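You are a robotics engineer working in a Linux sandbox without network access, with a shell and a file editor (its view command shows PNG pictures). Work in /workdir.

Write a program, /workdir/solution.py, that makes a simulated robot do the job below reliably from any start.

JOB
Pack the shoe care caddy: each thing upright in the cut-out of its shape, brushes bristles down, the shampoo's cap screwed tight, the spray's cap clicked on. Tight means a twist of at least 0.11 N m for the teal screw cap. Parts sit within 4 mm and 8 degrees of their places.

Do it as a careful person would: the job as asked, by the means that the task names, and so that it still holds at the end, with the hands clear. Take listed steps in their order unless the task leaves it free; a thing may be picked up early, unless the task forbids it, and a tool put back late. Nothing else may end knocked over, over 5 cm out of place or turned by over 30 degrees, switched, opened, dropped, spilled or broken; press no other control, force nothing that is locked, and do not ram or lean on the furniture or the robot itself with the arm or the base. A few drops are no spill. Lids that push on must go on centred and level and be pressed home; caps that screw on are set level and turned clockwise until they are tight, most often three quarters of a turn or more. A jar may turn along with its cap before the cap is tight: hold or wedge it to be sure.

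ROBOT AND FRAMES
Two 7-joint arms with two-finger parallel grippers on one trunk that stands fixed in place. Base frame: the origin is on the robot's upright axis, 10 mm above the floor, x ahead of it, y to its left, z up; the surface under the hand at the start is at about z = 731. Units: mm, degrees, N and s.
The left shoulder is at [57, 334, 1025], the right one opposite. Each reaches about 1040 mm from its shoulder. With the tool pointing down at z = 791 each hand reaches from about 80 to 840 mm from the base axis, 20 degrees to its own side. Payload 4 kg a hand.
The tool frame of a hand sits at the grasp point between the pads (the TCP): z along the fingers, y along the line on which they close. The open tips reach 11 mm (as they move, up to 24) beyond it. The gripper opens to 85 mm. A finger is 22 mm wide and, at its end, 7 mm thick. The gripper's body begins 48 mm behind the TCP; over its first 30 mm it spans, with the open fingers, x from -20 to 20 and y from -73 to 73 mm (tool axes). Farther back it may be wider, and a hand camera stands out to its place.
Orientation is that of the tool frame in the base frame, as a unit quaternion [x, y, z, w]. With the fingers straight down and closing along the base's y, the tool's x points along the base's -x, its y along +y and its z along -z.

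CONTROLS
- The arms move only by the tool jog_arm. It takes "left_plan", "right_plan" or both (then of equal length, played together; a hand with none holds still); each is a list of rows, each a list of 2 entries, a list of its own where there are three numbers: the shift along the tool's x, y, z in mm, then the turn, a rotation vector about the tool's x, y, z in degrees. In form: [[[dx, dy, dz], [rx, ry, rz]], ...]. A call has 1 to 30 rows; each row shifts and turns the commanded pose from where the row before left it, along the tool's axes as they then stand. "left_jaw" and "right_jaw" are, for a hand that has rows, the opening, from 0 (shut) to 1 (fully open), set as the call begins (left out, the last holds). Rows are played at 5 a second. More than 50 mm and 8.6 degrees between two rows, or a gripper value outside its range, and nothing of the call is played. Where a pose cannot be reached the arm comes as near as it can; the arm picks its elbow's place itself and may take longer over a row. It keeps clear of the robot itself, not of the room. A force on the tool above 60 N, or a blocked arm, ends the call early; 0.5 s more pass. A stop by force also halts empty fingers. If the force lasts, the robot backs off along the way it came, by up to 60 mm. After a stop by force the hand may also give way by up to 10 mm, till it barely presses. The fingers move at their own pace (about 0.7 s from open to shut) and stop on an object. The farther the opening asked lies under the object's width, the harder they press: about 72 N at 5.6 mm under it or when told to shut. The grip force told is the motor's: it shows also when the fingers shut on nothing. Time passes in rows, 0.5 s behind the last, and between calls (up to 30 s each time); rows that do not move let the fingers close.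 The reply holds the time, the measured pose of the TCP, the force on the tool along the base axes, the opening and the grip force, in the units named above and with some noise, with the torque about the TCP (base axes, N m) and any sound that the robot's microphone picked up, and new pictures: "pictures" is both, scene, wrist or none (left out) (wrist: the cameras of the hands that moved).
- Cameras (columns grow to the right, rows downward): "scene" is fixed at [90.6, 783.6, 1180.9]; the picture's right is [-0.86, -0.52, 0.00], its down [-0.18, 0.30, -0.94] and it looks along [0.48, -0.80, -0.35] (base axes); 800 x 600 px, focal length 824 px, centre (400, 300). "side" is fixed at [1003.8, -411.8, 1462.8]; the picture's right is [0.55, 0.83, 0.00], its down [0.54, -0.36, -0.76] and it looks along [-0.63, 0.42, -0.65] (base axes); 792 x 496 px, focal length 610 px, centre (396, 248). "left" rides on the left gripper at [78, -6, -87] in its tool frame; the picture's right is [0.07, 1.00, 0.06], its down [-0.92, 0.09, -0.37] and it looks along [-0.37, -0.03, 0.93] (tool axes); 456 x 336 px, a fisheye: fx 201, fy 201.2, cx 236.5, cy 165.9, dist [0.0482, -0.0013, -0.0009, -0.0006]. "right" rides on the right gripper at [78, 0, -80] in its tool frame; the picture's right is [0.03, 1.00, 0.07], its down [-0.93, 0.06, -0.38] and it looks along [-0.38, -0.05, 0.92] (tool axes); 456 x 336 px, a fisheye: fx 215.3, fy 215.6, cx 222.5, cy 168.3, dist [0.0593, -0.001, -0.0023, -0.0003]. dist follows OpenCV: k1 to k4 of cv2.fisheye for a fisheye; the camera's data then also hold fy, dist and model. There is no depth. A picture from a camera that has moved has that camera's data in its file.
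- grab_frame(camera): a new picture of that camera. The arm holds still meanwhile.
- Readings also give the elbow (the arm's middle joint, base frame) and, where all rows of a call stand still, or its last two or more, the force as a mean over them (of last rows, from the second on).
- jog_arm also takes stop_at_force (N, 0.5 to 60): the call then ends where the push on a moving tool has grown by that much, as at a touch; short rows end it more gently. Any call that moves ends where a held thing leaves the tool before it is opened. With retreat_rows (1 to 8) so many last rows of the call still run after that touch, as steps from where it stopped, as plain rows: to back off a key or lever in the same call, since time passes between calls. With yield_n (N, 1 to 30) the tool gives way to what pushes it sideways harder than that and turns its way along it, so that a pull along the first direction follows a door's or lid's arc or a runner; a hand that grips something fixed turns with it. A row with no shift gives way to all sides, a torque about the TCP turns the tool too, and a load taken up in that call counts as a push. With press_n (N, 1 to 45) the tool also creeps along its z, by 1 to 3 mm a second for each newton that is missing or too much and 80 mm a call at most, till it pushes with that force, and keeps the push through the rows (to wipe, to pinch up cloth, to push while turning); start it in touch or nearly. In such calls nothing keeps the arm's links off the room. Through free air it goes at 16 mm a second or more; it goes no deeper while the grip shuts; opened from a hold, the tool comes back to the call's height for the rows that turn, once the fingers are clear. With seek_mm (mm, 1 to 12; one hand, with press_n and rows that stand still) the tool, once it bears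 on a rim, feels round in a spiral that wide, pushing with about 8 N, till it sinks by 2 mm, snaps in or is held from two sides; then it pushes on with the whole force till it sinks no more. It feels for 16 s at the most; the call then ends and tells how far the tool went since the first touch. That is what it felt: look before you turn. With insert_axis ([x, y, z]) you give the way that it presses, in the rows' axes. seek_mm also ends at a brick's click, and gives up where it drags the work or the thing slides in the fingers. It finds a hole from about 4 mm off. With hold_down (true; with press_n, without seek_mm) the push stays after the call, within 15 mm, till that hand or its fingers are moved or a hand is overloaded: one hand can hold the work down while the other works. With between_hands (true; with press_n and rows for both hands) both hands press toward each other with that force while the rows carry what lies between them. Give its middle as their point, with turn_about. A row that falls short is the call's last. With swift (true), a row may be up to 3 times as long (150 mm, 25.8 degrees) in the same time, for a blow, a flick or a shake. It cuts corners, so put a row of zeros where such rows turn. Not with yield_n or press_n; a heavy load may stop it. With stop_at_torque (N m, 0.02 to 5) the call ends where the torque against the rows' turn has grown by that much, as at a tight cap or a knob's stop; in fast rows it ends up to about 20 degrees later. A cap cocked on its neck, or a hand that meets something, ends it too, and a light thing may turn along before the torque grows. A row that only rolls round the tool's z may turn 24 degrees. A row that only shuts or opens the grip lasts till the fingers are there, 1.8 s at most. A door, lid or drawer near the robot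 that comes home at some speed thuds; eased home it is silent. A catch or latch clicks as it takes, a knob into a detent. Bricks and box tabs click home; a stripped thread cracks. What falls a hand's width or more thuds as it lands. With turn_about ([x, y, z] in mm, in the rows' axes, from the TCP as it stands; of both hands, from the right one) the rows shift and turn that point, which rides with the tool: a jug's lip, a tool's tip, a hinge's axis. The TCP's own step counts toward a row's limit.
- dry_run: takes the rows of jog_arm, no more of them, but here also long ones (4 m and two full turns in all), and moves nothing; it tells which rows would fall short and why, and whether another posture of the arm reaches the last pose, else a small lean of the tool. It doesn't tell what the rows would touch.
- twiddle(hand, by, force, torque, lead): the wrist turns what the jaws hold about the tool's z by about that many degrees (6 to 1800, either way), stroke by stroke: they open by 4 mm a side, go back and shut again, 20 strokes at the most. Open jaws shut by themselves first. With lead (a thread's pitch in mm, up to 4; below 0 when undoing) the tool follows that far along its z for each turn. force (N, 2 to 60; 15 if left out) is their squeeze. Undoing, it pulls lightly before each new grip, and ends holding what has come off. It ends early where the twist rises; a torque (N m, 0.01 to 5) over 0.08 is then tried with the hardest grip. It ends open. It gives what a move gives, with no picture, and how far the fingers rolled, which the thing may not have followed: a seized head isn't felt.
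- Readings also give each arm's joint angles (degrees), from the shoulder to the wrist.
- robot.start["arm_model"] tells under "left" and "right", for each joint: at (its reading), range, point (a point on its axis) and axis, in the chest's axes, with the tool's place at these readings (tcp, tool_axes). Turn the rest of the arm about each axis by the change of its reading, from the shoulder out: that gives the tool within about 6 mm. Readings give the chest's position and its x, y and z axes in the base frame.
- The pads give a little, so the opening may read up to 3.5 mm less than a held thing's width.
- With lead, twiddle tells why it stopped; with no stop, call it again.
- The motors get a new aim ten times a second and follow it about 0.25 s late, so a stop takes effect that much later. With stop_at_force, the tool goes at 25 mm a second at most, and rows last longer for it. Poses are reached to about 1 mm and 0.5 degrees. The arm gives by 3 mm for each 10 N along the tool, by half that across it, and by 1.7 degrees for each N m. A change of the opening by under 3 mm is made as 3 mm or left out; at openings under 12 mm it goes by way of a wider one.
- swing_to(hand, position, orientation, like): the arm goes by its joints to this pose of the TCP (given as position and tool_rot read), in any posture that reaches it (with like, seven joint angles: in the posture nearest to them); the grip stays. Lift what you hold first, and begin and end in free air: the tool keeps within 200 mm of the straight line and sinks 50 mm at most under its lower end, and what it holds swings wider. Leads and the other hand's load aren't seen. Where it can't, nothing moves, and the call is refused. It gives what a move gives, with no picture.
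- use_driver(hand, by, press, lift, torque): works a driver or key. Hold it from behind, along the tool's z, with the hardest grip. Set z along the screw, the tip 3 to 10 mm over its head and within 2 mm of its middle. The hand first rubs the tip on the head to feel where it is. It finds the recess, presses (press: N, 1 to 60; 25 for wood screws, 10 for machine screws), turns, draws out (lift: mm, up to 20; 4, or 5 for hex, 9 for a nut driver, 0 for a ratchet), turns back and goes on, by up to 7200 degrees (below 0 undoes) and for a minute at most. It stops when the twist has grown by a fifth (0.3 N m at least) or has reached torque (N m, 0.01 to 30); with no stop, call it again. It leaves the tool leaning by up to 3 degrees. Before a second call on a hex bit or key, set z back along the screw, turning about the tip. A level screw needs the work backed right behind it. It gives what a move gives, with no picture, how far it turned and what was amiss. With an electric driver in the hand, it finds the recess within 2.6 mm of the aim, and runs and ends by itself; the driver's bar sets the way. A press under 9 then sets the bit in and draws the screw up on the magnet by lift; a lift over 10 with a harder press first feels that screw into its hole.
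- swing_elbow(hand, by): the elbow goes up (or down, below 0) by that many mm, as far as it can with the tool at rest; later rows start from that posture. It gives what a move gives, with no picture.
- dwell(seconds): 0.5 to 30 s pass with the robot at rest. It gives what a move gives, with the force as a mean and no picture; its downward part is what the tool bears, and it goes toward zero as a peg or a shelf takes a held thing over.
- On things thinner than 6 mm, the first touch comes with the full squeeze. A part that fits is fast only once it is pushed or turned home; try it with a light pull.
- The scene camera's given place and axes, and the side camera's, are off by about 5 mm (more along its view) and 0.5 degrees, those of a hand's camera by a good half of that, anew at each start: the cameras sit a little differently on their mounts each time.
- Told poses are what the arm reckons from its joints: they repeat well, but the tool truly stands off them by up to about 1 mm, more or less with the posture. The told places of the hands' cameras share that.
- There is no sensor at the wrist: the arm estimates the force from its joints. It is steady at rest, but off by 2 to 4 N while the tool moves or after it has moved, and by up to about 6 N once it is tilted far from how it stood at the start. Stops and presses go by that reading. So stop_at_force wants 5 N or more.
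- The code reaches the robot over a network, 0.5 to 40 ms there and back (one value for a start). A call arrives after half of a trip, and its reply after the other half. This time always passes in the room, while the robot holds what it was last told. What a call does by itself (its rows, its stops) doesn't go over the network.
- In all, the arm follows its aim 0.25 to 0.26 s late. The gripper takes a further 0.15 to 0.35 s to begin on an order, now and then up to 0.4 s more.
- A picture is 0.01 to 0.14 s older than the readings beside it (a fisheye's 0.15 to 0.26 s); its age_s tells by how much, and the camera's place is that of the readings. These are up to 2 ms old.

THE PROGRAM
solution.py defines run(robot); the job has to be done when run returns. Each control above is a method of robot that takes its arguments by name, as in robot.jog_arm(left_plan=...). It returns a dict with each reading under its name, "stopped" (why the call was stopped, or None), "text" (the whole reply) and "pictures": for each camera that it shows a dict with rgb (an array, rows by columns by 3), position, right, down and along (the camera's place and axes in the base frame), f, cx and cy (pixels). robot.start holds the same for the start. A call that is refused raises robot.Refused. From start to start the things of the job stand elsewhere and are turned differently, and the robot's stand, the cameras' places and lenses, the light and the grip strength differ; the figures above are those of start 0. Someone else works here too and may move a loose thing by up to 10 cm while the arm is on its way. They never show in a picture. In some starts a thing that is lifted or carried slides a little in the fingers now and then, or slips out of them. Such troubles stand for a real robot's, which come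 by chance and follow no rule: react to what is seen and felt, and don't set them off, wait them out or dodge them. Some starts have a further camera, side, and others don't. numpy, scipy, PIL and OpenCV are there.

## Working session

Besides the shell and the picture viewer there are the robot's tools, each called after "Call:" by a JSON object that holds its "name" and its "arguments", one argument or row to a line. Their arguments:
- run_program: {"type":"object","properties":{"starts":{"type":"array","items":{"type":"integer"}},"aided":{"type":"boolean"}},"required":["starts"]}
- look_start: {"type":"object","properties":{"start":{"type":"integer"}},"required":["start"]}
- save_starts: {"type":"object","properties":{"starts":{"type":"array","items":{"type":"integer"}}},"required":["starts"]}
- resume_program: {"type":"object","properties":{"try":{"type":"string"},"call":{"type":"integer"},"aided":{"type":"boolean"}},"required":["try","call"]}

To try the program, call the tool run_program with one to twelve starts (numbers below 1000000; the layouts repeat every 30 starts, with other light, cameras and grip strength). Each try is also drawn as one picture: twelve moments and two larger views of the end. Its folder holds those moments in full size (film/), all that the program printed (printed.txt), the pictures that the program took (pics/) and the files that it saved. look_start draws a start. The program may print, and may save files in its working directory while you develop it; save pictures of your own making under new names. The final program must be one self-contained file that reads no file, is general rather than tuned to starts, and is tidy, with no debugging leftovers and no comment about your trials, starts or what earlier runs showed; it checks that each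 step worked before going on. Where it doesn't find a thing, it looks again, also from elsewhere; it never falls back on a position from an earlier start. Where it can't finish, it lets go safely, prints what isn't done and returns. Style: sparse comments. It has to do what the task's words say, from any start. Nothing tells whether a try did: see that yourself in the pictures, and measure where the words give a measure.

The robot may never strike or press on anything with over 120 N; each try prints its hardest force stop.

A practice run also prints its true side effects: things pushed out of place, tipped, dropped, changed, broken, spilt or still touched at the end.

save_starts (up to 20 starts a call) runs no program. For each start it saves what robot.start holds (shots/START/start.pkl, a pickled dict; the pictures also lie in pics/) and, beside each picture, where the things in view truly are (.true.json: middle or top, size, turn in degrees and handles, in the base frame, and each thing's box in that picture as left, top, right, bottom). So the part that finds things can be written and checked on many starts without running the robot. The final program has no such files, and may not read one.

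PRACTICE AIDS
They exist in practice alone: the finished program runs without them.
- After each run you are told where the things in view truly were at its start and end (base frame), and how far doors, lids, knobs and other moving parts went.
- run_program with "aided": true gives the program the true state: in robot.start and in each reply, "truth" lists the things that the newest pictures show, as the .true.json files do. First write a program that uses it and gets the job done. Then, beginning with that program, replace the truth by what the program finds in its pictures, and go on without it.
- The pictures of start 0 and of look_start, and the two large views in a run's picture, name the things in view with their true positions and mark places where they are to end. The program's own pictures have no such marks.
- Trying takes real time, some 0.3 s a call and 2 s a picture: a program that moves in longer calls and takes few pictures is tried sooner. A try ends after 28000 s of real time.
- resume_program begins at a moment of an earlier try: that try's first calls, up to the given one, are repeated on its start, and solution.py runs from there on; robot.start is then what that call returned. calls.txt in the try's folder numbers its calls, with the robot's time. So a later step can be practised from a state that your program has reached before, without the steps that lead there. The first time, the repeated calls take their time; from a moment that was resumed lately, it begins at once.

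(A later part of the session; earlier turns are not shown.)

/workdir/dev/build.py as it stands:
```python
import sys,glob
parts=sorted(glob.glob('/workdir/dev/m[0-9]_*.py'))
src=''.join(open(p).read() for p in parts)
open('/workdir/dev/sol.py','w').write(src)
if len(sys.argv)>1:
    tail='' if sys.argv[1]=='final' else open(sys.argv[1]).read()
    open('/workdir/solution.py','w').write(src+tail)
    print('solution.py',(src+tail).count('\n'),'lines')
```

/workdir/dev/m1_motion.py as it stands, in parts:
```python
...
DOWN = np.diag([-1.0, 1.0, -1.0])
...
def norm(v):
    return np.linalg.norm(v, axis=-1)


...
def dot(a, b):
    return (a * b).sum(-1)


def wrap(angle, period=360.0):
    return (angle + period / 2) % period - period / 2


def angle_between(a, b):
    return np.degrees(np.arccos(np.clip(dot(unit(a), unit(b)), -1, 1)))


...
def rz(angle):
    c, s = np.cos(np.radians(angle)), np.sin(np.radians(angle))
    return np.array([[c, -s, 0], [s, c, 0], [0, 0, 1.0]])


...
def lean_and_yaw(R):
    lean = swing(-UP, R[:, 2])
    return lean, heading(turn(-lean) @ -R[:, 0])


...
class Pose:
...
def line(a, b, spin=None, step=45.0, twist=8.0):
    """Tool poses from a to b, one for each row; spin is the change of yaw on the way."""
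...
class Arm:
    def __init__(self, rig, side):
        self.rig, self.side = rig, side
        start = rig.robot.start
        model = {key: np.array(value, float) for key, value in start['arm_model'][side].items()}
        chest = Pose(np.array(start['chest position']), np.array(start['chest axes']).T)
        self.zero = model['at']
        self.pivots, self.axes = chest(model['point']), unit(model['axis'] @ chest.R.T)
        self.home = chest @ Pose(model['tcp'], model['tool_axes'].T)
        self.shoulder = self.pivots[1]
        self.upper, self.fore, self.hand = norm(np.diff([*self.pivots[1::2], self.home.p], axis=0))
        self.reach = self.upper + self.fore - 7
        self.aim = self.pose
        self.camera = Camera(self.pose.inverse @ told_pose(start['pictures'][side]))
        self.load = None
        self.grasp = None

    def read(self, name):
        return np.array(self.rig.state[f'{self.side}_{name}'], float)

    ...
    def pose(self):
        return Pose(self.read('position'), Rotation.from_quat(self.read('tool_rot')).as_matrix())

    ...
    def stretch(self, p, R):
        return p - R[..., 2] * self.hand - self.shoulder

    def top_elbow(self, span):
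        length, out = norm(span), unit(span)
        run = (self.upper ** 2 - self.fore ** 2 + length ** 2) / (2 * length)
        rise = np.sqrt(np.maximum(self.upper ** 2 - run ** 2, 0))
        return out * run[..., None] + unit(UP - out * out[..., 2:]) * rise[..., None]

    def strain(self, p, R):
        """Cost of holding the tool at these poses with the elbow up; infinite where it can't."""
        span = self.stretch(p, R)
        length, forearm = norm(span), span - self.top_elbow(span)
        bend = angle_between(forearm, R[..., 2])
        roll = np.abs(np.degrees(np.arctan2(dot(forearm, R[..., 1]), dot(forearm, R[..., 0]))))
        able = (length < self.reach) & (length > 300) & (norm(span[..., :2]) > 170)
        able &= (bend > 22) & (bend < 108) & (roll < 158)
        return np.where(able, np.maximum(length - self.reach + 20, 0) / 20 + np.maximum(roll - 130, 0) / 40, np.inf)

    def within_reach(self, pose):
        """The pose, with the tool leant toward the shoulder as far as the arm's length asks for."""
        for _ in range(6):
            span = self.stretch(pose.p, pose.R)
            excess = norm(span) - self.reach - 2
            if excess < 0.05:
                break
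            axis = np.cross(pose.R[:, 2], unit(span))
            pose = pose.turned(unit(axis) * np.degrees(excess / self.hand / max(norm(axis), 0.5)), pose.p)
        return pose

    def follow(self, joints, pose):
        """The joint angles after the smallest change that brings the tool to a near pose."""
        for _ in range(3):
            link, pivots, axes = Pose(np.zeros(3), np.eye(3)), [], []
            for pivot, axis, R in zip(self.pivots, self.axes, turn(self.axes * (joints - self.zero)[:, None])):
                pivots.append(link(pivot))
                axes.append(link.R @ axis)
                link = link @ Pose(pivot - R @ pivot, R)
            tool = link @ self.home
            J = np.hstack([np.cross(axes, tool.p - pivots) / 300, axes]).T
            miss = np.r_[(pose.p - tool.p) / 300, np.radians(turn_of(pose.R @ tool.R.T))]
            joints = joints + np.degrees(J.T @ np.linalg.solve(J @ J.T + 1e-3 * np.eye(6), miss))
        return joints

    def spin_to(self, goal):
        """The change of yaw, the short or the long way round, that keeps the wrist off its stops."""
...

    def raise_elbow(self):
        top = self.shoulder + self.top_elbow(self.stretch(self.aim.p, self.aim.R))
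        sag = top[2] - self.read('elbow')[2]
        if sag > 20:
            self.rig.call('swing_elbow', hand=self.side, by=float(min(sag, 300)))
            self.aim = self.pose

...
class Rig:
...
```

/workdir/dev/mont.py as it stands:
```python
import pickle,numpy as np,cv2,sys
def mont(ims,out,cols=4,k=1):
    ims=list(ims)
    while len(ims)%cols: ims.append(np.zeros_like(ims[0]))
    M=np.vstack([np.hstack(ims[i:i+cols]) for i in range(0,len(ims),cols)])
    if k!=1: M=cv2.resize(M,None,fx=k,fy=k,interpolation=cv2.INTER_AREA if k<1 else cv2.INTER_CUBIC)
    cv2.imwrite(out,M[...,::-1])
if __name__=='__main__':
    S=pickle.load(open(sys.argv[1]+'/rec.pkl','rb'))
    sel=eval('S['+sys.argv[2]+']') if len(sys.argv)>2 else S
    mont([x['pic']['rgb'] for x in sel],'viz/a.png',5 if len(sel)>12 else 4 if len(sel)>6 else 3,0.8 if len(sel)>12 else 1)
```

Call:
{"name": "run_program", "arguments": {
  "starts": [19,91,96,100,101,116,113,119,109,107,110,98],
  "aided": true
}}

```text
start 19: the program ran to its end; ended at 0 s after 0 calls; force stops 0; side effects: none; picture: runs/010_start19/film.png
truly, at the start (base frame, mm): shoe care caddy middle [581.0, -143.0, 728.0], turned 22.0 degrees; shoe shampoo bottle middle [370.0, 104.0, 763.0], turned 147.0 degrees; rain guard spray can middle [457.0, -573.0, 722.0], turned -177.0 degrees; whitener stick middle [712.0, 151.0, 715.0], turned 87.0 degrees; red lace packet middle [468.0, -413.0, 742.0], turned -59.0 degrees; long sole brush middle [632.0, -390.0, 732.0], turned -96.0 degrees; oval soft brush middle [502.0, 227.0, 732.0], turned -14.0 degrees; yellow suede eraser middle [405.0, -411.0, 731.0], turned -179.0 degrees; leather wax tin middle [320.0, -35.0, 727.0], turned 0.0 degrees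; teal screw cap middle [347.0, -132.0, 724.0], turned -178.0 degrees; white spray cap middle [676.0, -269.0, 729.0], turned -133.0 degrees; care kit work board middle [501.0, -106.0, 709.0], turned -87.0 degrees; dish soap flip lid middle [753.0, 371.0, 959.0], turned to 88.0 degrees (shut 0.0, open 150.0)
truly, at the end (base frame, mm): shoe care caddy middle [581.0, -143.0, 728.0], turned 22.0 degrees; shoe shampoo bottle middle [370.0, 104.0, 763.0], turned 147.0 degrees; rain guard spray can middle [457.0, -573.0, 722.0], turned -177.0 degrees; whitener stick middle [712.0, 151.0, 715.0], turned 87.0 degrees; red lace packet middle [468.0, -413.0, 742.0], turned -59.0 degrees; long sole brush middle [632.0, -390.0, 732.0], turned -96.0 degrees; oval soft brush middle [502.0, 227.0, 732.0], turned -14.0 degrees; yellow suede eraser middle [405.0, -411.0, 731.0], turned -179.0 degrees; leather wax tin middle [320.0, -35.0, 727.0], turned 0.0 degrees; teal screw cap middle [347.0, -132.0, 724.0], turned -178.0 degrees; white spray cap middle [676.0, -269.0, 729.0], turned -133.0 degrees; care kit work board middle [501.0, -106.0, 709.0], turned -87.0 degrees; dish soap flip lid middle [753.0, 371.0, 959.0], turned to 88.0 degrees (shut 0.0, open 150.0)
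truly, parts that move: dish soap flip lid turns from 0 (shut) to 150 (open) degrees: 88 at the start, 88 to 88 on the way, 88 at the end

start 91: the program ran to its end; ended at 2 s after 1 calls; force stops 0; side effects: none; picture: runs/010_start91/film.png
truly, at the start (base frame, mm): shoe care caddy middle [592.0, -13.0, 680.0], turned 31.0 degrees; shoe shampoo bottle middle [740.0, 215.0, 679.0], turned 19.0 degrees; rain guard spray can middle [367.0, -381.0, 720.0], turned -105.0 degrees; whitener stick middle [485.0, 287.0, 703.0], turned 158.0 degrees; red lace packet middle [558.0, -239.0, 693.0], turned -10.0 degrees; long sole brush middle [403.0, -229.0, 684.0], turned 52.0 degrees; oval soft brush middle [621.0, 272.0, 684.0], turned 128.0 degrees; yellow suede eraser middle [536.0, -298.0, 683.0], turned -150.0 degrees; leather wax tin middle [396.0, 70.0, 681.0], turned -1.0 degrees; teal screw cap middle [446.0, 184.0, 675.0], turned -113.0 degrees; white spray cap middle [553.0, -398.0, 681.0], turned -11.0 degrees; dish soap flip lid middle [787.0, 404.0, 900.0], turned to 88.0 degrees (shut 0.0, open 150.0); green brush pot middle [687.0, 362.0, 697.0], turned 116.0 degrees; red brush pot middle [641.0, 464.0, 697.0], turned 72.0 degrees; dish soap bottle middle [806.0, 397.0, 769.0], turned 162.0 degrees; care kit work board middle [516.0, -60.0, 661.0], turned -93.0 degrees
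truly, at the end (base frame, mm): shoe care caddy middle [592.0, -13.0, 680.0], turned 31.0 degrees; shoe shampoo bottle middle [740.0, 215.0, 679.0], turned 19.0 degrees; rain guard spray can middle [367.0, -381.0, 720.0], turned -105.0 degrees; whitener stick middle [485.0, 287.0, 703.0], turned 158.0 degrees; red lace packet middle [558.0, -239.0, 693.0], turned -10.0 degrees; long sole brush middle [403.0, -229.0, 684.0], turned 52.0 degrees; oval soft brush middle [621.0, 272.0, 684.0], turned 128.0 degrees; yellow suede eraser middle [536.0, -298.0, 683.0], turned -150.0 degrees; leather wax tin middle [396.0, 70.0, 681.0], turned -1.0 degrees; teal screw cap middle [446.0, 184.0, 675.0], turned -113.0 degrees; white spray cap middle [553.0, -398.0, 681.0], turned -11.0 degrees; dish soap flip lid middle [787.0, 404.0, 900.0], turned to 88.0 degrees (shut 0.0, open 150.0); green brush pot middle [687.0, 362.0, 697.0], turned 116.0 degrees; red brush pot middle [641.0, 464.0, 697.0], turned 72.0 degrees; dish soap bottle middle [806.0, 397.0, 769.0], turned 162.0 degrees; care kit work board middle [516.0, -60.0, 661.0], turned -93.0 degrees
truly, parts that move: dish soap flip lid turns from 0 (shut) to 150 (open) degrees: 88 at the start, 88 to 88 on the way, 88 at the end

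start 96: the program ran to its end; ended at 2 s after 1 calls; force stops 0; side effects: none; picture: runs/010_start96/film.png
truly, at the start (base frame, mm): shoe care caddy middle [562.0, 41.0, 768.0], turned 11.0 degrees; shoe shampoo bottle middle [640.0, 408.0, 805.0], turned -74.0 degrees; rain guard spray can middle [706.0, -189.0, 813.0], turned -38.0 degrees; whitener stick middle [677.0, 244.0, 794.0], turned 52.0 degrees; red lace packet middle [595.0, -384.0, 759.0], turned 86.0 degrees; long sole brush middle [679.0, -267.0, 772.0], turned -30.0 degrees; oval soft brush middle [347.0, 309.0, 772.0], turned 14.0 degrees; yellow suede eraser middle [404.0, -254.0, 771.0], turned -160.0 degrees; leather wax tin middle [412.0, -184.0, 770.0], turned -96.0 degrees; teal screw cap middle [497.0, 407.0, 763.0], turned 108.0 degrees; white spray cap middle [369.0, -56.0, 769.0], turned 34.0 degrees; care kit work board middle [530.0, 57.0, 748.0], turned -84.0 degrees; green brush pot middle [657.0, 557.0, 788.0], turned 86.0 degrees; dish soap flip lid middle [753.0, 598.0, 1034.0], turned to 88.0 degrees (shut 0.0, open 150.0)
truly, at the end (base frame, mm): shoe care caddy middle [562.0, 41.0, 768.0], turned 11.0 degrees; shoe shampoo bottle middle [640.0, 408.0, 805.0], turned -74.0 degrees; rain guard spray can middle [706.0, -189.0, 813.0], turned -38.0 degrees; whitener stick middle [677.0, 244.0, 794.0], turned 52.0 degrees; red lace packet middle [595.0, -384.0, 759.0], turned 86.0 degrees; long sole brush middle [679.0, -267.0, 772.0], turned -30.0 degrees; oval soft brush middle [347.0, 309.0, 772.0], turned 14.0 degrees; yellow suede eraser middle [404.0, -254.0, 771.0], turned -160.0 degrees; leather wax tin middle [412.0, -184.0, 770.0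], turned -96.0 degrees; teal screw cap middle [497.0, 407.0, 763.0], turned 108.0 degrees; white spray cap middle [369.0, -56.0, 769.0], turned 34.0 degrees; care kit work board middle [530.0, 57.0, 748.0], turned -84.0 degrees; green brush pot middle [657.0, 557.0, 788.0], turned 86.0 degrees; dish soap flip lid middle [753.0, 598.0, 1034.0], turned to 88.0 degrees (shut 0.0, open 150.0)
truly, parts that move: dish soap flip lid turns from 0 (shut) to 150 (open) degrees: 88 at the start, 88 to 88 on the way, 88 at the end

start 100: the program ran to its end; ended at 0 s after 0 calls; force stops 0; side effects: none; picture: runs/010_start100/film.png
truly, at the start (base frame, mm): shoe care caddy middle [576.0, -78.0, 733.0], turned -89.0 degrees; shoe shampoo bottle middle [680.0, 118.0, 768.0], turned -152.0 degrees; rain guard spray can middle [367.0, -257.0, 775.0], turned -113.0 degrees; whitener stick middle [360.0, 190.0, 757.0], turned -148.0 degrees; red lace packet middle [596.0, -370.0, 747.0], turned -98.0 degrees; long sole brush middle [422.0, -100.0, 737.0], turned 59.0 degrees; oval soft brush middle [500.0, 119.0, 737.0], turned -17.0 degrees; yellow suede eraser middle [657.0, -259.0, 736.0], turned -31.0 degrees; leather wax tin middle [494.0, 278.0, 734.0], turned -43.0 degrees; teal screw cap middle [708.0, -29.0, 721.0], turned -97.0 degrees; white spray cap middle [460.0, -360.0, 734.0], turned 105.0 degrees; care kit work board middle [512.0, -73.0, 714.0], turned -90.0 degrees; dish soap flip lid middle [747.0, 412.0, 967.0], turned to 88.0 degrees (shut 0.0, open 150.0); green brush pot middle [629.0, 385.0, 748.0], turned 61.0 degrees; dish soap bottle middle [766.0, 419.0, 828.0], turned -158.0 degrees; white left trainer tongue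 middle [860.0, -124.0, 845.0], turned to 45.9 degrees (shut 0.0, open 150.0)
truly, at the end (base frame, mm): shoe care caddy middle [576.0, -78.0, 733.0], turned -89.0 degrees; shoe shampoo bottle middle [680.0, 118.0, 768.0], turned -152.0 degrees; rain guard spray can middle [367.0, -257.0, 775.0], turned -113.0 degrees; whitener stick middle [360.0, 190.0, 757.0], turned -148.0 degrees; red lace packet middle [596.0, -370.0, 747.0], turned -98.0 degrees; long sole brush middle [422.0, -100.0, 737.0], turned 59.0 degrees; oval soft brush middle [500.0, 119.0, 737.0], turned -17.0 degrees; yellow suede eraser middle [657.0, -259.0, 736.0], turned -31.0 degrees; leather wax tin middle [494.0, 278.0, 734.0], turned -43.0 degrees; teal screw cap middle [708.0, -29.0, 721.0], turned -97.0 degrees; white spray cap middle [460.0, -360.0, 734.0], turned 105.0 degrees; care kit work board middle [512.0, -73.0, 714.0], turned -90.0 degrees; dish soap flip lid middle [747.0, 412.0, 967.0], turned to 88.0 degrees (shut 0.0, open 150.0); green brush pot middle [629.0, 385.0, 748.0], turned 61.0 degrees; dish soap bottle middle [766.0, 419.0, 828.0], turned -158.0 degrees; white left trainer tongue middle [860.0, -124.0, 845.0], turned to 45.9 degrees (shut 0.0, open 150.0)
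truly, parts that move: dish soap flip lid turns from 0 (shut) to 150 (open) degrees: 88 at the start, 88 to 88 on the way, 88 at the end; white left trainer tongue turns from 0 (shut) to 150 (open) degrees: 45.9 at the start, 45.9 to 45.9 on the way, 45.9 at the end

start 101: the program ran to its end; ended at 0 s after 0 calls; force stops 0; side effects: none; picture: runs/010_start101/film.png
truly, at the start (base frame, mm): shoe care caddy middle [675.0, 21.0, 723.0], turned -71.0 degrees; shoe shampoo bottle middle [480.0, -10.0, 758.0], turned -21.0 degrees; rain guard spray can middle [650.0, -258.0, 765.0], turned -173.0 degrees; whitener stick middle [434.0, 196.0, 747.0], turned -163.0 degrees; red lace packet middle [504.0, -110.0, 736.0], turned 53.0 degrees; long sole brush middle [659.0, -394.0, 727.0], turned 4.0 degrees; oval soft brush middle [639.0, 374.0, 713.0], turned -5.0 degrees; yellow suede eraser middle [396.0, 36.0, 726.0], turned 113.0 degrees; leather wax tin middle [393.0, 102.0, 724.0], turned -66.0 degrees; teal screw cap middle [458.0, 84.0, 718.0], turned 8.0 degrees; white spray cap middle [446.0, -161.0, 724.0], turned 132.0 degrees; care kit work board middle [568.0, -39.0, 703.0], turned -84.0 degrees
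truly, at the end (base frame, mm): shoe care caddy middle [675.0, 21.0, 723.0], turned -71.0 degrees; shoe shampoo bottle middle [480.0, -10.0, 758.0], turned -21.0 degrees; rain guard spray can middle [650.0, -258.0, 765.0], turned -173.0 degrees; whitener stick middle [434.0, 196.0, 747.0], turned -163.0 degrees; red lace packet middle [504.0, -110.0, 736.0], turned 53.0 degrees; long sole brush middle [659.0, -394.0, 727.0], turned 4.0 degrees; oval soft brush middle [639.0, 374.0, 713.0], turned -5.0 degrees; yellow suede eraser middle [396.0, 36.0, 726.0], turned 113.0 degrees; leather wax tin middle [393.0, 102.0, 724.0], turned -66.0 degrees; teal screw cap middle [458.0, 84.0, 718.0], turned 8.0 degrees; white spray cap middle [446.0, -161.0, 724.0], turned 132.0 degrees; care kit work board middle [568.0, -39.0, 703.0], turned -84.0 degrees

start 116: the program ran to its end; ended at 0 s after 0 calls; force stops 0; side effects: none; picture: runs/010_start116/film.png
truly, at the start (base frame, mm): shoe care caddy middle [606.0, -1.0, 783.0], turned -80.0 degrees; shoe shampoo bottle middle [474.0, -16.0, 820.0], turned -85.0 degrees; rain guard spray can middle [605.0, -323.0, 828.0], turned 26.0 degrees; whitener stick middle [709.0, 174.0, 809.0], turned 17.0 degrees; red lace packet middle [582.0, -415.0, 797.0], turned 29.0 degrees; long sole brush middle [474.0, -383.0, 787.0], turned -57.0 degrees; oval soft brush middle [722.0, 363.0, 787.0], turned 57.0 degrees; yellow suede eraser middle [357.0, 106.0, 778.0], turned 163.0 degrees; leather wax tin middle [489.0, 332.0, 784.0], turned 114.0 degrees; teal screw cap middle [417.0, 214.0, 777.0], turned 145.0 degrees; white spray cap middle [397.0, -254.0, 784.0], turned -66.0 degrees; care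 kit work board middle [555.0, -10.0, 762.0], turned -91.0 degrees
truly, at the end (base frame, mm): shoe care caddy middle [606.0, -1.0, 783.0], turned -80.0 degrees; shoe shampoo bottle middle [474.0, -16.0, 820.0], turned -85.0 degrees; rain guard spray can middle [605.0, -323.0, 828.0], turned 26.0 degrees; whitener stick middle [709.0, 174.0, 809.0], turned 17.0 degrees; red lace packet middle [582.0, -415.0, 797.0], turned 29.0 degrees; long sole brush middle [474.0, -383.0, 787.0], turned -57.0 degrees; oval soft brush middle [722.0, 363.0, 787.0], turned 57.0 degrees; yellow suede eraser middle [357.0, 106.0, 778.0], turned 163.0 degrees; leather wax tin middle [489.0, 332.0, 784.0], turned 114.0 degrees; teal screw cap middle [417.0, 214.0, 777.0], turned 145.0 degrees; white spray cap middle [397.0, -254.0, 784.0], turned -66.0 degrees; care kit work board middle [555.0, -10.0, 762.0], turned -91.0 degrees

start 113: the program ran to its end; ended at 2 s after 1 calls; force stops 0; side effects: none; picture: runs/010_start113/film.png
truly, at the start (base frame, mm): shoe care caddy middle [676.0, -27.0, 725.0], turned -88.0 degrees; shoe shampoo bottle middle [683.0, 287.0, 760.0], turned 53.0 degrees; rain guard spray can middle [582.0, -265.0, 767.0], turned -35.0 degrees; whitener stick middle [782.0, 160.0, 749.0], turned -178.0 degrees; red lace packet middle [623.0, -452.0, 716.0], turned 150.0 degrees; long sole brush middle [528.0, -205.0, 729.0], turned -119.0 degrees; oval soft brush middle [557.0, 176.0, 729.0], turned 51.0 degrees; yellow suede eraser middle [549.0, -358.0, 728.0], turned -140.0 degrees; leather wax tin middle [633.0, 169.0, 726.0], turned -129.0 degrees; teal screw cap middle [689.0, 354.0, 720.0], turned 177.0 degrees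; white spray cap middle [474.0, -147.0, 726.0], turned -123.0 degrees; care kit work board middle [633.0, -15.0, 705.0], turned -94.0 degrees
truly, at the end (base frame, mm): shoe care caddy middle [676.0, -27.0, 725.0], turned -88.0 degrees; shoe shampoo bottle middle [683.0, 287.0, 760.0], turned 53.0 degrees; rain guard spray can middle [582.0, -265.0, 767.0], turned -35.0 degrees; whitener stick middle [782.0, 160.0, 749.0], turned -178.0 degrees; red lace packet middle [623.0, -452.0, 716.0], turned 150.0 degrees; long sole brush middle [528.0, -205.0, 729.0], turned -119.0 degrees; oval soft brush middle [557.0, 176.0, 729.0], turned 51.0 degrees; yellow suede eraser middle [549.0, -358.0, 728.0], turned -140.0 degrees; leather wax tin middle [633.0, 169.0, 726.0], turned -129.0 degrees; teal screw cap middle [689.0, 354.0, 720.0], turned 177.0 degrees; white spray cap middle [474.0, -147.0, 726.0], turned -123.0 degrees; care kit work board middle [633.0, -15.0, 705.0], turned -94.0 degrees

start 119: the program ran to its end; ended at 0 s after 0 calls; force stops 0; side effects: none; picture: runs/010_start119/film.png
truly, at the start (base frame, mm): shoe care caddy middle [704.0, 35.0, 711.0], turned 89.0 degrees; shoe shampoo bottle middle [796.0, 241.0, 745.0], turned 84.0 degrees; rain guard spray can middle [649.0, -308.0, 752.0], turned 18.0 degrees; whitener stick middle [728.0, 229.0, 735.0], turned -64.0 degrees; red lace packet middle [675.0, -410.0, 702.0], turned 7.0 degrees; long sole brush middle [511.0, -283.0, 714.0], turned -119.0 degrees; oval soft brush middle [602.0, 233.0, 714.0], turned -56.0 degrees; yellow suede eraser middle [491.0, 234.0, 714.0], turned -22.0 degrees; leather wax tin middle [496.0, 115.0, 712.0], turned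 96.0 degrees; teal screw cap middle [698.0, 369.0, 706.0], turned 43.0 degrees; white spray cap middle [516.0, -134.0, 712.0], turned -9.0 degrees; care kit work board middle [637.0, 11.0, 691.0], turned -91.0 degrees; dish soap flip lid middle [895.0, 438.0, 949.0], turned to 88.0 degrees (shut 0.0, open 150.0); green brush pot middle [733.0, 451.0, 727.0], turned 125.0 degrees
truly, at the end (base frame, mm): shoe care caddy middle [704.0, 35.0, 711.0], turned 89.0 degrees; shoe shampoo bottle middle [796.0, 241.0, 745.0], turned 84.0 degrees; rain guard spray can middle [649.0, -308.0, 752.0], turned 18.0 degrees; whitener stick middle [728.0, 229.0, 735.0], turned -64.0 degrees; red lace packet middle [675.0, -410.0, 702.0], turned 7.0 degrees; long sole brush middle [511.0, -283.0, 714.0], turned -119.0 degrees; oval soft brush middle [602.0, 233.0, 714.0], turned -56.0 degrees; yellow suede eraser middle [491.0, 234.0, 714.0], turned -22.0 degrees; leather wax tin middle [496.0, 115.0, 712.0], turned 96.0 degrees; teal screw cap middle [698.0, 369.0, 706.0], turned 43.0 degrees; white spray cap middle [516.0, -134.0, 712.0], turned -9.0 degrees; care kit work board middle [637.0, 11.0, 691.0], turned -91.0 degrees; dish soap flip lid middle [895.0, 438.0, 949.0], turned to 88.0 degrees (shut 0.0, open 150.0); green brush pot middle [733.0, 451.0, 727.0], turned 125.0 degrees
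truly, parts that move: dish soap flip lid turns from 0 (shut) to 150 (open) degrees: 88 at the start, 88 to 88 on the way, 88 at the end

start 109: the program ran to its end; ended at 0 s after 0 calls; force stops 0; side effects: none; picture: runs/010_start109/film.png
truly, at the start (base frame, mm): shoe care caddy middle [581.0, -145.0, 728.0], turned 22.0 degrees; shoe shampoo bottle middle [370.0, 102.0, 763.0], turned 147.0 degrees; rain guard spray can middle [455.0, -496.0, 759.0], turned -102.0 degrees; whitener stick middle [666.0, 159.0, 741.0], turned 43.0 degrees; red lace packet middle [468.0, -416.0, 741.0], turned -59.0 degrees; long sole brush middle [632.0, -393.0, 732.0], turned -96.0 degrees; oval soft brush middle [502.0, 225.0, 732.0], turned -14.0 degrees; yellow suede eraser middle [405.0, -413.0, 731.0], turned -179.0 degrees; leather wax tin middle [324.0, -37.0, 725.0], turned 0.0 degrees; teal screw cap middle [374.0, -111.0, 723.0], turned -169.0 degrees; white spray cap middle [689.0, -280.0, 723.0], turned -114.0 degrees; care kit work board middle [502.0, -108.0, 709.0], turned -87.0 degrees; white left trainer tongue middle [846.0, -148.0, 845.0], turned to 45.8 degrees (shut 0.0, open 150.0); dish soap flip lid middle [702.0, 380.0, 963.0], turned to 88.0 degrees (shut 0.0, open 150.0); green brush pot middle [605.0, 333.0, 745.0], turned 77.0 degrees; olive towel middle [918.0, -401.0, 742.0], its own corners [[758.0, -491.0, 733.0], [734.0, -350.0, 716.0], [759.0, -351.0, 742.0], [755.0, -492.0, 743.0]], 16% lying open
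truly, at the end (base frame, mm): shoe care caddy middle [581.0, -145.0, 728.0], turned 22.0 degrees; shoe shampoo bottle middle [370.0, 102.0, 763.0], turned 147.0 degrees; rain guard spray can middle [455.0, -496.0, 759.0], turned -102.0 degrees; whitener stick middle [666.0, 159.0, 741.0], turned 43.0 degrees; red lace packet middle [468.0, -416.0, 741.0], turned -59.0 degrees; long sole brush middle [632.0, -393.0, 732.0], turned -96.0 degrees; oval soft brush middle [502.0, 225.0, 732.0], turned -14.0 degrees; yellow suede eraser middle [405.0, -413.0, 731.0], turned -179.0 degrees; leather wax tin middle [324.0, -37.0, 725.0], turned 0.0 degrees; teal screw cap middle [374.0, -111.0, 723.0], turned -169.0 degrees; white spray cap middle [689.0, -280.0, 723.0], turned -114.0 degrees; care kit work board middle [502.0, -108.0, 709.0], turned -87.0 degrees; white left trainer tongue middle [846.0, -148.0, 845.0], turned to 45.8 degrees (shut 0.0, open 150.0); dish soap flip lid middle [702.0, 380.0, 963.0], turned to 88.0 degrees (shut 0.0, open 150.0); green brush pot middle [605.0, 333.0, 745.0], turned 77.0 degrees; olive towel middle [918.0, -401.0, 742.0], its own corners [[758.0, -491.0, 733.0], [734.0, -350.0, 716.0], [759.0, -351.0, 742.0], [755.0, -492.0, 743.0]], 16% lying open
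truly, parts that move: white left trainer tongue turns from 0 (shut) to 150 (open) degrees: 45.8 at the start, 45.8 to 45.8 on the way, 45.8 at the end; dish soap flip lid turns from 0 (shut) to 150 (open) degrees: 88 at the start, 88 to 88 on the way, 88 at the end

start 107: the program ran to its end; ended at 2 s after 1 calls; force stops 0; side effects: none; picture: runs/010_start107/film.png
truly, at the start (base frame, mm): shoe care caddy middle [685.0, 20.0, 772.0], turned 178.0 degrees; shoe shampoo bottle middle [697.0, 232.0, 809.0], turned -15.0 degrees; rain guard spray can middle [746.0, -326.0, 817.0], turned 28.0 degrees; whitener stick middle [743.0, 196.0, 798.0], turned -19.0 degrees; red lace packet middle [489.0, -403.0, 787.0], turned 6.0 degrees; long sole brush middle [615.0, -382.0, 776.0], turned 42.0 degrees; oval soft brush middle [703.0, 331.0, 776.0], turned -116.0 degrees; yellow suede eraser middle [488.0, -190.0, 775.0], turned -90.0 degrees; leather wax tin middle [437.0, 25.0, 773.0], turned -158.0 degrees; teal screw cap middle [606.0, 284.0, 767.0], turned 93.0 degrees; white spray cap middle [422.0, -149.0, 773.0], turned -68.0 degrees; care kit work board middle [596.0, -8.0, 751.0], turned -91.0 degrees; green brush pot middle [734.0, 475.0, 787.0], turned 119.0 degrees; dish soap flip lid middle [867.0, 473.0, 1025.0], turned to 88.0 degrees (shut 0.0, open 150.0)
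truly, at the end (base frame, mm): shoe care caddy middle [685.0, 20.0, 772.0], turned 178.0 degrees; shoe shampoo bottle middle [697.0, 232.0, 809.0], turned -15.0 degrees; rain guard spray can middle [746.0, -326.0, 817.0], turned 28.0 degrees; whitener stick middle [743.0, 196.0, 798.0], turned -19.0 degrees; red lace packet middle [489.0, -403.0, 787.0], turned 6.0 degrees; long sole brush middle [615.0, -382.0, 776.0], turned 42.0 degrees; oval soft brush middle [703.0, 331.0, 776.0], turned -116.0 degrees; yellow suede eraser middle [488.0, -190.0, 775.0], turned -90.0 degrees; leather wax tin middle [437.0, 25.0, 773.0], turned -158.0 degrees; teal screw cap middle [606.0, 284.0, 767.0], turned 93.0 degrees; white spray cap middle [422.0, -149.0, 773.0], turned -68.0 degrees; care kit work board middle [596.0, -8.0, 751.0], turned -91.0 degrees; green brush pot middle [734.0, 475.0, 787.0], turned 119.0 degrees; dish soap flip lid middle [867.0, 473.0, 1025.0], turned to 88.0 degrees (shut 0.0, open 150.0)
truly, parts that move: dish soap flip lid turns from 0 (shut) to 150 (open) degrees: 88 at the start, 88 to 88 on the way, 88 at the end

start 110: the program ran to its end; ended at 0 s after 0 calls; force stops 0; side effects: none; picture: runs/010_start110/film.png
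truly, at the start (base frame, mm): shoe care caddy middle [607.0, -27.0, 810.0], turned -100.0 degrees; shoe shampoo bottle middle [617.0, 185.0, 849.0], turned 22.0 degrees; rain guard spray can middle [487.0, -351.0, 857.0], turned 67.0 degrees; whitener stick middle [605.0, 328.0, 837.0], turned 20.0 degrees; red lace packet middle [531.0, -296.0, 826.0], turned 136.0 degrees; long sole brush middle [740.0, -374.0, 815.0], turned -158.0 degrees; oval soft brush middle [724.0, 354.0, 815.0], turned 161.0 degrees; yellow suede eraser middle [420.0, -445.0, 814.0], turned -118.0 degrees; leather wax tin middle [448.0, 51.0, 812.0], turned 101.0 degrees; teal screw cap middle [538.0, 207.0, 805.0], turned -93.0 degrees; white spray cap middle [506.0, -452.0, 811.0], turned -60.0 degrees; care kit work board middle [566.0, -49.0, 789.0], turned -87.0 degrees
truly, at the end (base frame, mm): shoe care caddy middle [607.0, -27.0, 810.0], turned -100.0 degrees; shoe shampoo bottle middle [617.0, 185.0, 849.0], turned 22.0 degrees; rain guard spray can middle [487.0, -351.0, 857.0], turned 67.0 degrees; whitener stick middle [605.0, 328.0, 837.0], turned 20.0 degrees; red lace packet middle [531.0, -296.0, 826.0], turned 136.0 degrees; long sole brush middle [740.0, -374.0, 815.0], turned -158.0 degrees; oval soft brush middle [724.0, 354.0, 815.0], turned 161.0 degrees; yellow suede eraser middle [420.0, -445.0, 814.0], turned -118.0 degrees; leather wax tin middle [448.0, 51.0, 812.0], turned 101.0 degrees; teal screw cap middle [538.0, 207.0, 805.0], turned -93.0 degrees; white spray cap middle [506.0, -452.0, 811.0], turned -60.0 degrees; care kit work board middle [566.0, -49.0, 789.0], turned -87.0 degrees

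start 98: the program ran to its end; ended at 2 s after 1 calls; force stops 0; side effects: none; picture: runs/010_start98/film.png
truly, at the start (base frame, mm): shoe care caddy middle [698.0, -73.0, 696.0], turned -97.0 degrees; shoe shampoo bottle middle [699.0, 192.0, 729.0], turned 106.0 degrees; rain guard spray can middle [549.0, -407.0, 736.0], turned -150.0 degrees; whitener stick middle [788.0, 128.0, 719.0], turned -53.0 degrees; red lace packet middle [761.0, -273.0, 709.0], turned -45.0 degrees; long sole brush middle [541.0, -260.0, 699.0], turned 35.0 degrees; oval soft brush middle [582.0, 139.0, 699.0], turned 139.0 degrees; yellow suede eraser middle [499.0, 110.0, 698.0], turned -152.0 degrees; leather wax tin middle [506.0, 11.0, 697.0], turned 147.0 degrees; teal screw cap middle [589.0, 221.0, 691.0], turned -1.0 degrees; white spray cap middle [654.0, -403.0, 697.0], turned -89.0 degrees; care kit work board middle [645.0, -57.0, 677.0], turned -90.0 degrees; dish soap flip lid middle [888.0, 379.0, 920.0], turned to 88.0 degrees (shut 0.0, open 150.0); green brush pot middle [801.0, 373.0, 714.0], turned 50.0 degrees; red brush pot middle [758.0, 479.0, 714.0], turned 90.0 degrees; dish soap bottle middle [901.0, 394.0, 787.0], turned -129.0 degrees
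truly, at the end (base frame, mm): shoe care caddy middle [698.0, -73.0, 696.0], turned -97.0 degrees; shoe shampoo bottle middle [699.0, 192.0, 729.0], turned 106.0 degrees; rain guard spray can middle [549.0, -407.0, 736.0], turned -150.0 degrees; whitener stick middle [788.0, 128.0, 719.0], turned -53.0 degrees; red lace packet middle [761.0, -273.0, 709.0], turned -45.0 degrees; long sole brush middle [541.0, -260.0, 699.0], turned 35.0 degrees; oval soft brush middle [582.0, 139.0, 699.0], turned 139.0 degrees; yellow suede eraser middle [499.0, 110.0, 698.0], turned -152.0 degrees; leather wax tin middle [506.0, 11.0, 697.0], turned 147.0 degrees; teal screw cap middle [589.0, 221.0, 691.0], turned -1.0 degrees; white spray cap middle [654.0, -403.0, 697.0], turned -89.0 degrees; care kit work board middle [645.0, -57.0, 677.0], turned -90.0 degrees; dish soap flip lid middle [888.0, 379.0, 920.0], turned to 88.0 degrees (shut 0.0, open 150.0); green brush pot middle [801.0, 373.0, 714.0], turned 50.0 degrees; red brush pot middle [758.0, 479.0, 714.0], turned 90.0 degrees; dish soap bottle middle [901.0, 394.0, 787.0], turned -129.0 degrees
truly, parts that move: dish soap flip lid turns from 0 (shut) to 150 (open) degrees: 88 at the start, 88 to 88 on the way, 88 at the end
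```

```bash
cd /workdir && grep -v '^ *$' runs/010_start19/printed.txt | tail -12; grep -h Error runs/010_*/printed.txt | sort | uniq -c; grep -n "spin_to" dev/m*.py
```

```text
    self.find_caddy()
    ~~~~~~~~~~~~~~~^^
  File "solution.py", line 758, in find_caddy
    self.park(self.rig.other(arm))
    ~~~~~~~~~^^^^^^^^^^^^^^^^^^^^^
  File "solution.py", line 735, in park
    arm.travel(self.rest_pose(arm), self.ceiling + 30)
    ~~~~~~~~~~^^^^^^^^^^^^^^^^^^^^^^^^^^^^^^^^^^^^^^^^
  File "solution.py", line 279, in travel
    spin, _ = self.spin_to(end)
    ^^^^^^^
TypeError: cannot unpack non-iterable numpy.float64 object
     12 TypeError: cannot unpack non-iterable numpy.float64 object
dev/m1_motion.py:235:    def spin_to(self, goal):
dev/m1_motion.py:279:        spin, _ = self.spin_to(end)
```

```bash
cd /workdir && sed -i 's/spin, _ = self.spin_to(end)/spin = self.spin_to(end)/' dev/m1_motion.py && python dev/build.py dev/tail_rec.py
```

```text
solution.py 837 lines
```

Call:
{"name": "run_program", "arguments": {
  "starts": [19],
  "aided": true
}}

```text
start 19: the program ran to its end; ended at 137 s after 66 calls; force stops 0; side effects: none; picture: runs/011_start19/film.png
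truly, at the start (base frame, mm): shoe care caddy middle [581.0, -143.0, 728.0], turned 22.0 degrees; shoe shampoo bottle middle [370.0, 104.0, 763.0], turned 147.0 degrees; rain guard spray can middle [457.0, -573.0, 722.0], turned -177.0 degrees; whitener stick middle [712.0, 151.0, 715.0], turned 87.0 degrees; red lace packet middle [468.0, -413.0, 742.0], turned -59.0 degrees; long sole brush middle [632.0, -390.0, 732.0], turned -96.0 degrees; oval soft brush middle [502.0, 227.0, 732.0], turned -14.0 degrees; yellow suede eraser middle [405.0, -411.0, 731.0], turned -179.0 degrees; leather wax tin middle [320.0, -35.0, 727.0], turned 0.0 degrees; teal screw cap middle [347.0, -132.0, 724.0], turned -178.0 degrees; white spray cap middle [676.0, -269.0, 729.0], turned -133.0 degrees; care kit work board middle [501.0, -106.0, 709.0], turned -87.0 degrees; dish soap flip lid middle [753.0, 371.0, 959.0], turned to 88.0 degrees (shut 0.0, open 150.0)
truly, at the end (base frame, mm): shoe care caddy middle [581.0, -143.0, 728.0], turned 22.0 degrees; shoe shampoo bottle middle [370.0, 104.0, 763.0], turned 147.0 degrees; rain guard spray can middle [457.0, -573.0, 722.0], turned -177.0 degrees; whitener stick middle [712.0, 151.0, 715.0], turned 87.0 degrees; red lace packet middle [468.0, -413.0, 742.0], turned -59.0 degrees; long sole brush middle [632.0, -390.0, 732.0], turned -96.0 degrees; oval soft brush middle [502.0, 227.0, 732.0], turned -14.0 degrees; yellow suede eraser middle [405.0, -411.0, 731.0], turned -179.0 degrees; leather wax tin middle [320.0, -35.0, 727.0], turned 0.0 degrees; teal screw cap middle [347.0, -132.0, 724.0], turned -178.0 degrees; white spray cap middle [676.0, -269.0, 729.0], turned -133.0 degrees; red brush pot middle [577.0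, 449.0, 742.0], turned 115.0 degrees; green brush pot middle [660.0, 372.0, 742.0], turned 120.0 degrees
truly, parts that move: dish soap flip lid turns from 0 (shut) to 150 (open) degrees: 88 at the start, 88 to 88 on the way, 88 at the end; white left trainer tongue turns from 0 (shut) to 150 (open) degrees: 45.9 at the start, 45.9 to 45.9 on the way, 45.9 at the end
```

```bash
cd /workdir && grep -v '^ *$' runs/011_start19/printed.txt | grep -v '\[\]$' | cut -c1-330
```

```text
    swing_elbow right 0 [ 546.6 -130.   882.3] yaw -0 [  0. -15.] q [  59.   38.   52.  102.  -38.   43. -172.] elb [ 202. -106. 1351.] t 22.6 ['right hand out of reach, approached as far as the arm can: row 1']
cutouts 0.8448816
inliers 0.96570534
caddy err [ 0.12 -0.68] 0.2761295079210413 -0.007496929311841094 0.06235795371601682
{'eraser': array([14.14, -3.68,  0.  ]), 'lace packet': array([100.63,  52.72,   0.  ]), 'oval brush': array([-78.33,   0.36,   0.  ]), 'shampoo': array([-92.41,  52.71,   0.  ]), 'sole brush': array([-60.22, -54.04,   0.  ]), 'spray can': array([-18.07,  52.67,   0.  ]), 'wax tin': array([ 92.67, -37.82,   0.  ]), 'whitener sti
```

```bash
cd /workdir && python - <<'EOF'
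s=open('dev/m1_motion.py').read()
a=s.index('    def follow(');b=s.index('    def raise_elbow')
s=s[:a]+'''    def spin_to(self, goal):
        """The change of yaw, the short or the long way round, that keeps the wrist off its stops."""
        short = wrap(lean_and_yaw(goal.R)[1] - lean_and_yaw(self.aim.R)[1])
        rolls = [self.wrist_angles(pose.p, pose.R)[1] for pose in line(self.aim, goal, short)]
        rolls = np.unwrap([self.roll_sense * self.read('joint angles')[6], *rolls], period=360)
        return short - 360 * np.round(rolls[-1] / 360)

'''+s[b:]
a=s.index('    def strain(');b=s.index('    def within_reach')
s=s[:a]+'''    def wrist_angles(self, p, R):
        span = self.stretch(p, R)
        forearm = span - self.top_elbow(span)
        roll = np.arctan2(dot(forearm, R[..., 1]), dot(forearm, R[..., 0]))
        return angle_between(forearm, R[..., 2]), np.degrees(roll)

    def strain(self, p, R):
        """Cost of holding the tool at these poses with the elbow up; infinite where it can't."""
        span, (bend, roll) = self.stretch(p, R), np.abs(self.wrist_angles(p, R))
        length = norm(span)
        able = (length < self.reach) & (length > 300) & (norm(span[..., :2]) > 170)
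        able &= (bend > 22) & (bend < 108) & (roll < 158)
        return np.where(able, np.maximum(length - self.reach + 20, 0) / 20 + np.maximum(roll - 130, 0) / 40, np.inf)

'''+s[b:]
a=s.index("        self.zero = model['at']");b=s.index("        self.reach = ")
s=s[:a]+'''        joints = chest(np.array([*model['point'][1::2], model['tcp']]))
        self.shoulder = joints[0]
        self.upper, self.fore, self.hand = norm(np.diff(joints, axis=0))
        self.roll_sense = -np.sign(dot(model['axis'][6], model['tool_axes'][2]))
'''+s[b:]
open('dev/m1_motion.py','w').write(s)
EOF
python dev/build.py dev/tail_rec.py && python - <<'EOF'
import sys,pickle; sys.path.insert(0,'/workdir/dev')
from sol import *
class R: pass
for s in (0,19,17,12):
    r=R(); r.start=pickle.load(open(f'/workdir/shots/{s}/start.pkl','rb'))
    g=Rig(r)
    for a in g.arms: print(a.side,a.upper,a.fore,a.hand,a.wrist_angles(a.pose.p,a.pose.R),a.roll_sense*a.read('joint angles')[6],a.spin_to(Pose(a.pose.p,rz(180)@DOWN)),a.spin_to(Pose(a.pose.p,rz(90)@DOWN)))
EOF
```

```text
solution.py 824 lines
left 420.7696875964333 314.3960718584123 309.50116316421173 (np.float64(83.60494173521273), np.float64(-173.6095180205285)) -150.8 180.0 90.0
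right 420.76361534714476 314.4453052599132 309.50003231017604 (np.float64(84.10799050080485), np.float64(151.02311700672013)) 144.0 -180.0 -270.0
left 420.78711554662067 314.43647050853536 309.5004038770588 (np.float64(79.38402688395276), np.float64(-147.34412343062598)) -141.0 180.11459152082898 90.11459152082898
right 420.77303578967906 314.4367257770393 309.50129240473274 (np.float64(82.064630633346), np.float64(-165.3359483329033)) -147.6 180.0 90.0
left 420.78804640816503 314.3826012997538 309.50006462034867 (np.float64(72.32933272675982), np.float64(134.79476226464263)) 134.0 -180.0 -270.0
right 420.7513874011588 314.4337132051842 309.5000807754335 (np.float64(83.49950476513455), np.float64(151.23302931739892)) 142.6 -180.0 -270.0
left 420.6959623205779 314.4344985261134 309.50027463639964 (np.float64(98.57063206742421), np.float64(-147.59109948794082)) -144.3 180.0 90.0
right 420.8728446033885 314.3648420946115 309.5006462029054 (np.float64(87.14108033589542), np.float64(-169.04346028813066)) -143.8 179.88540847917102 89.88540847917102
```

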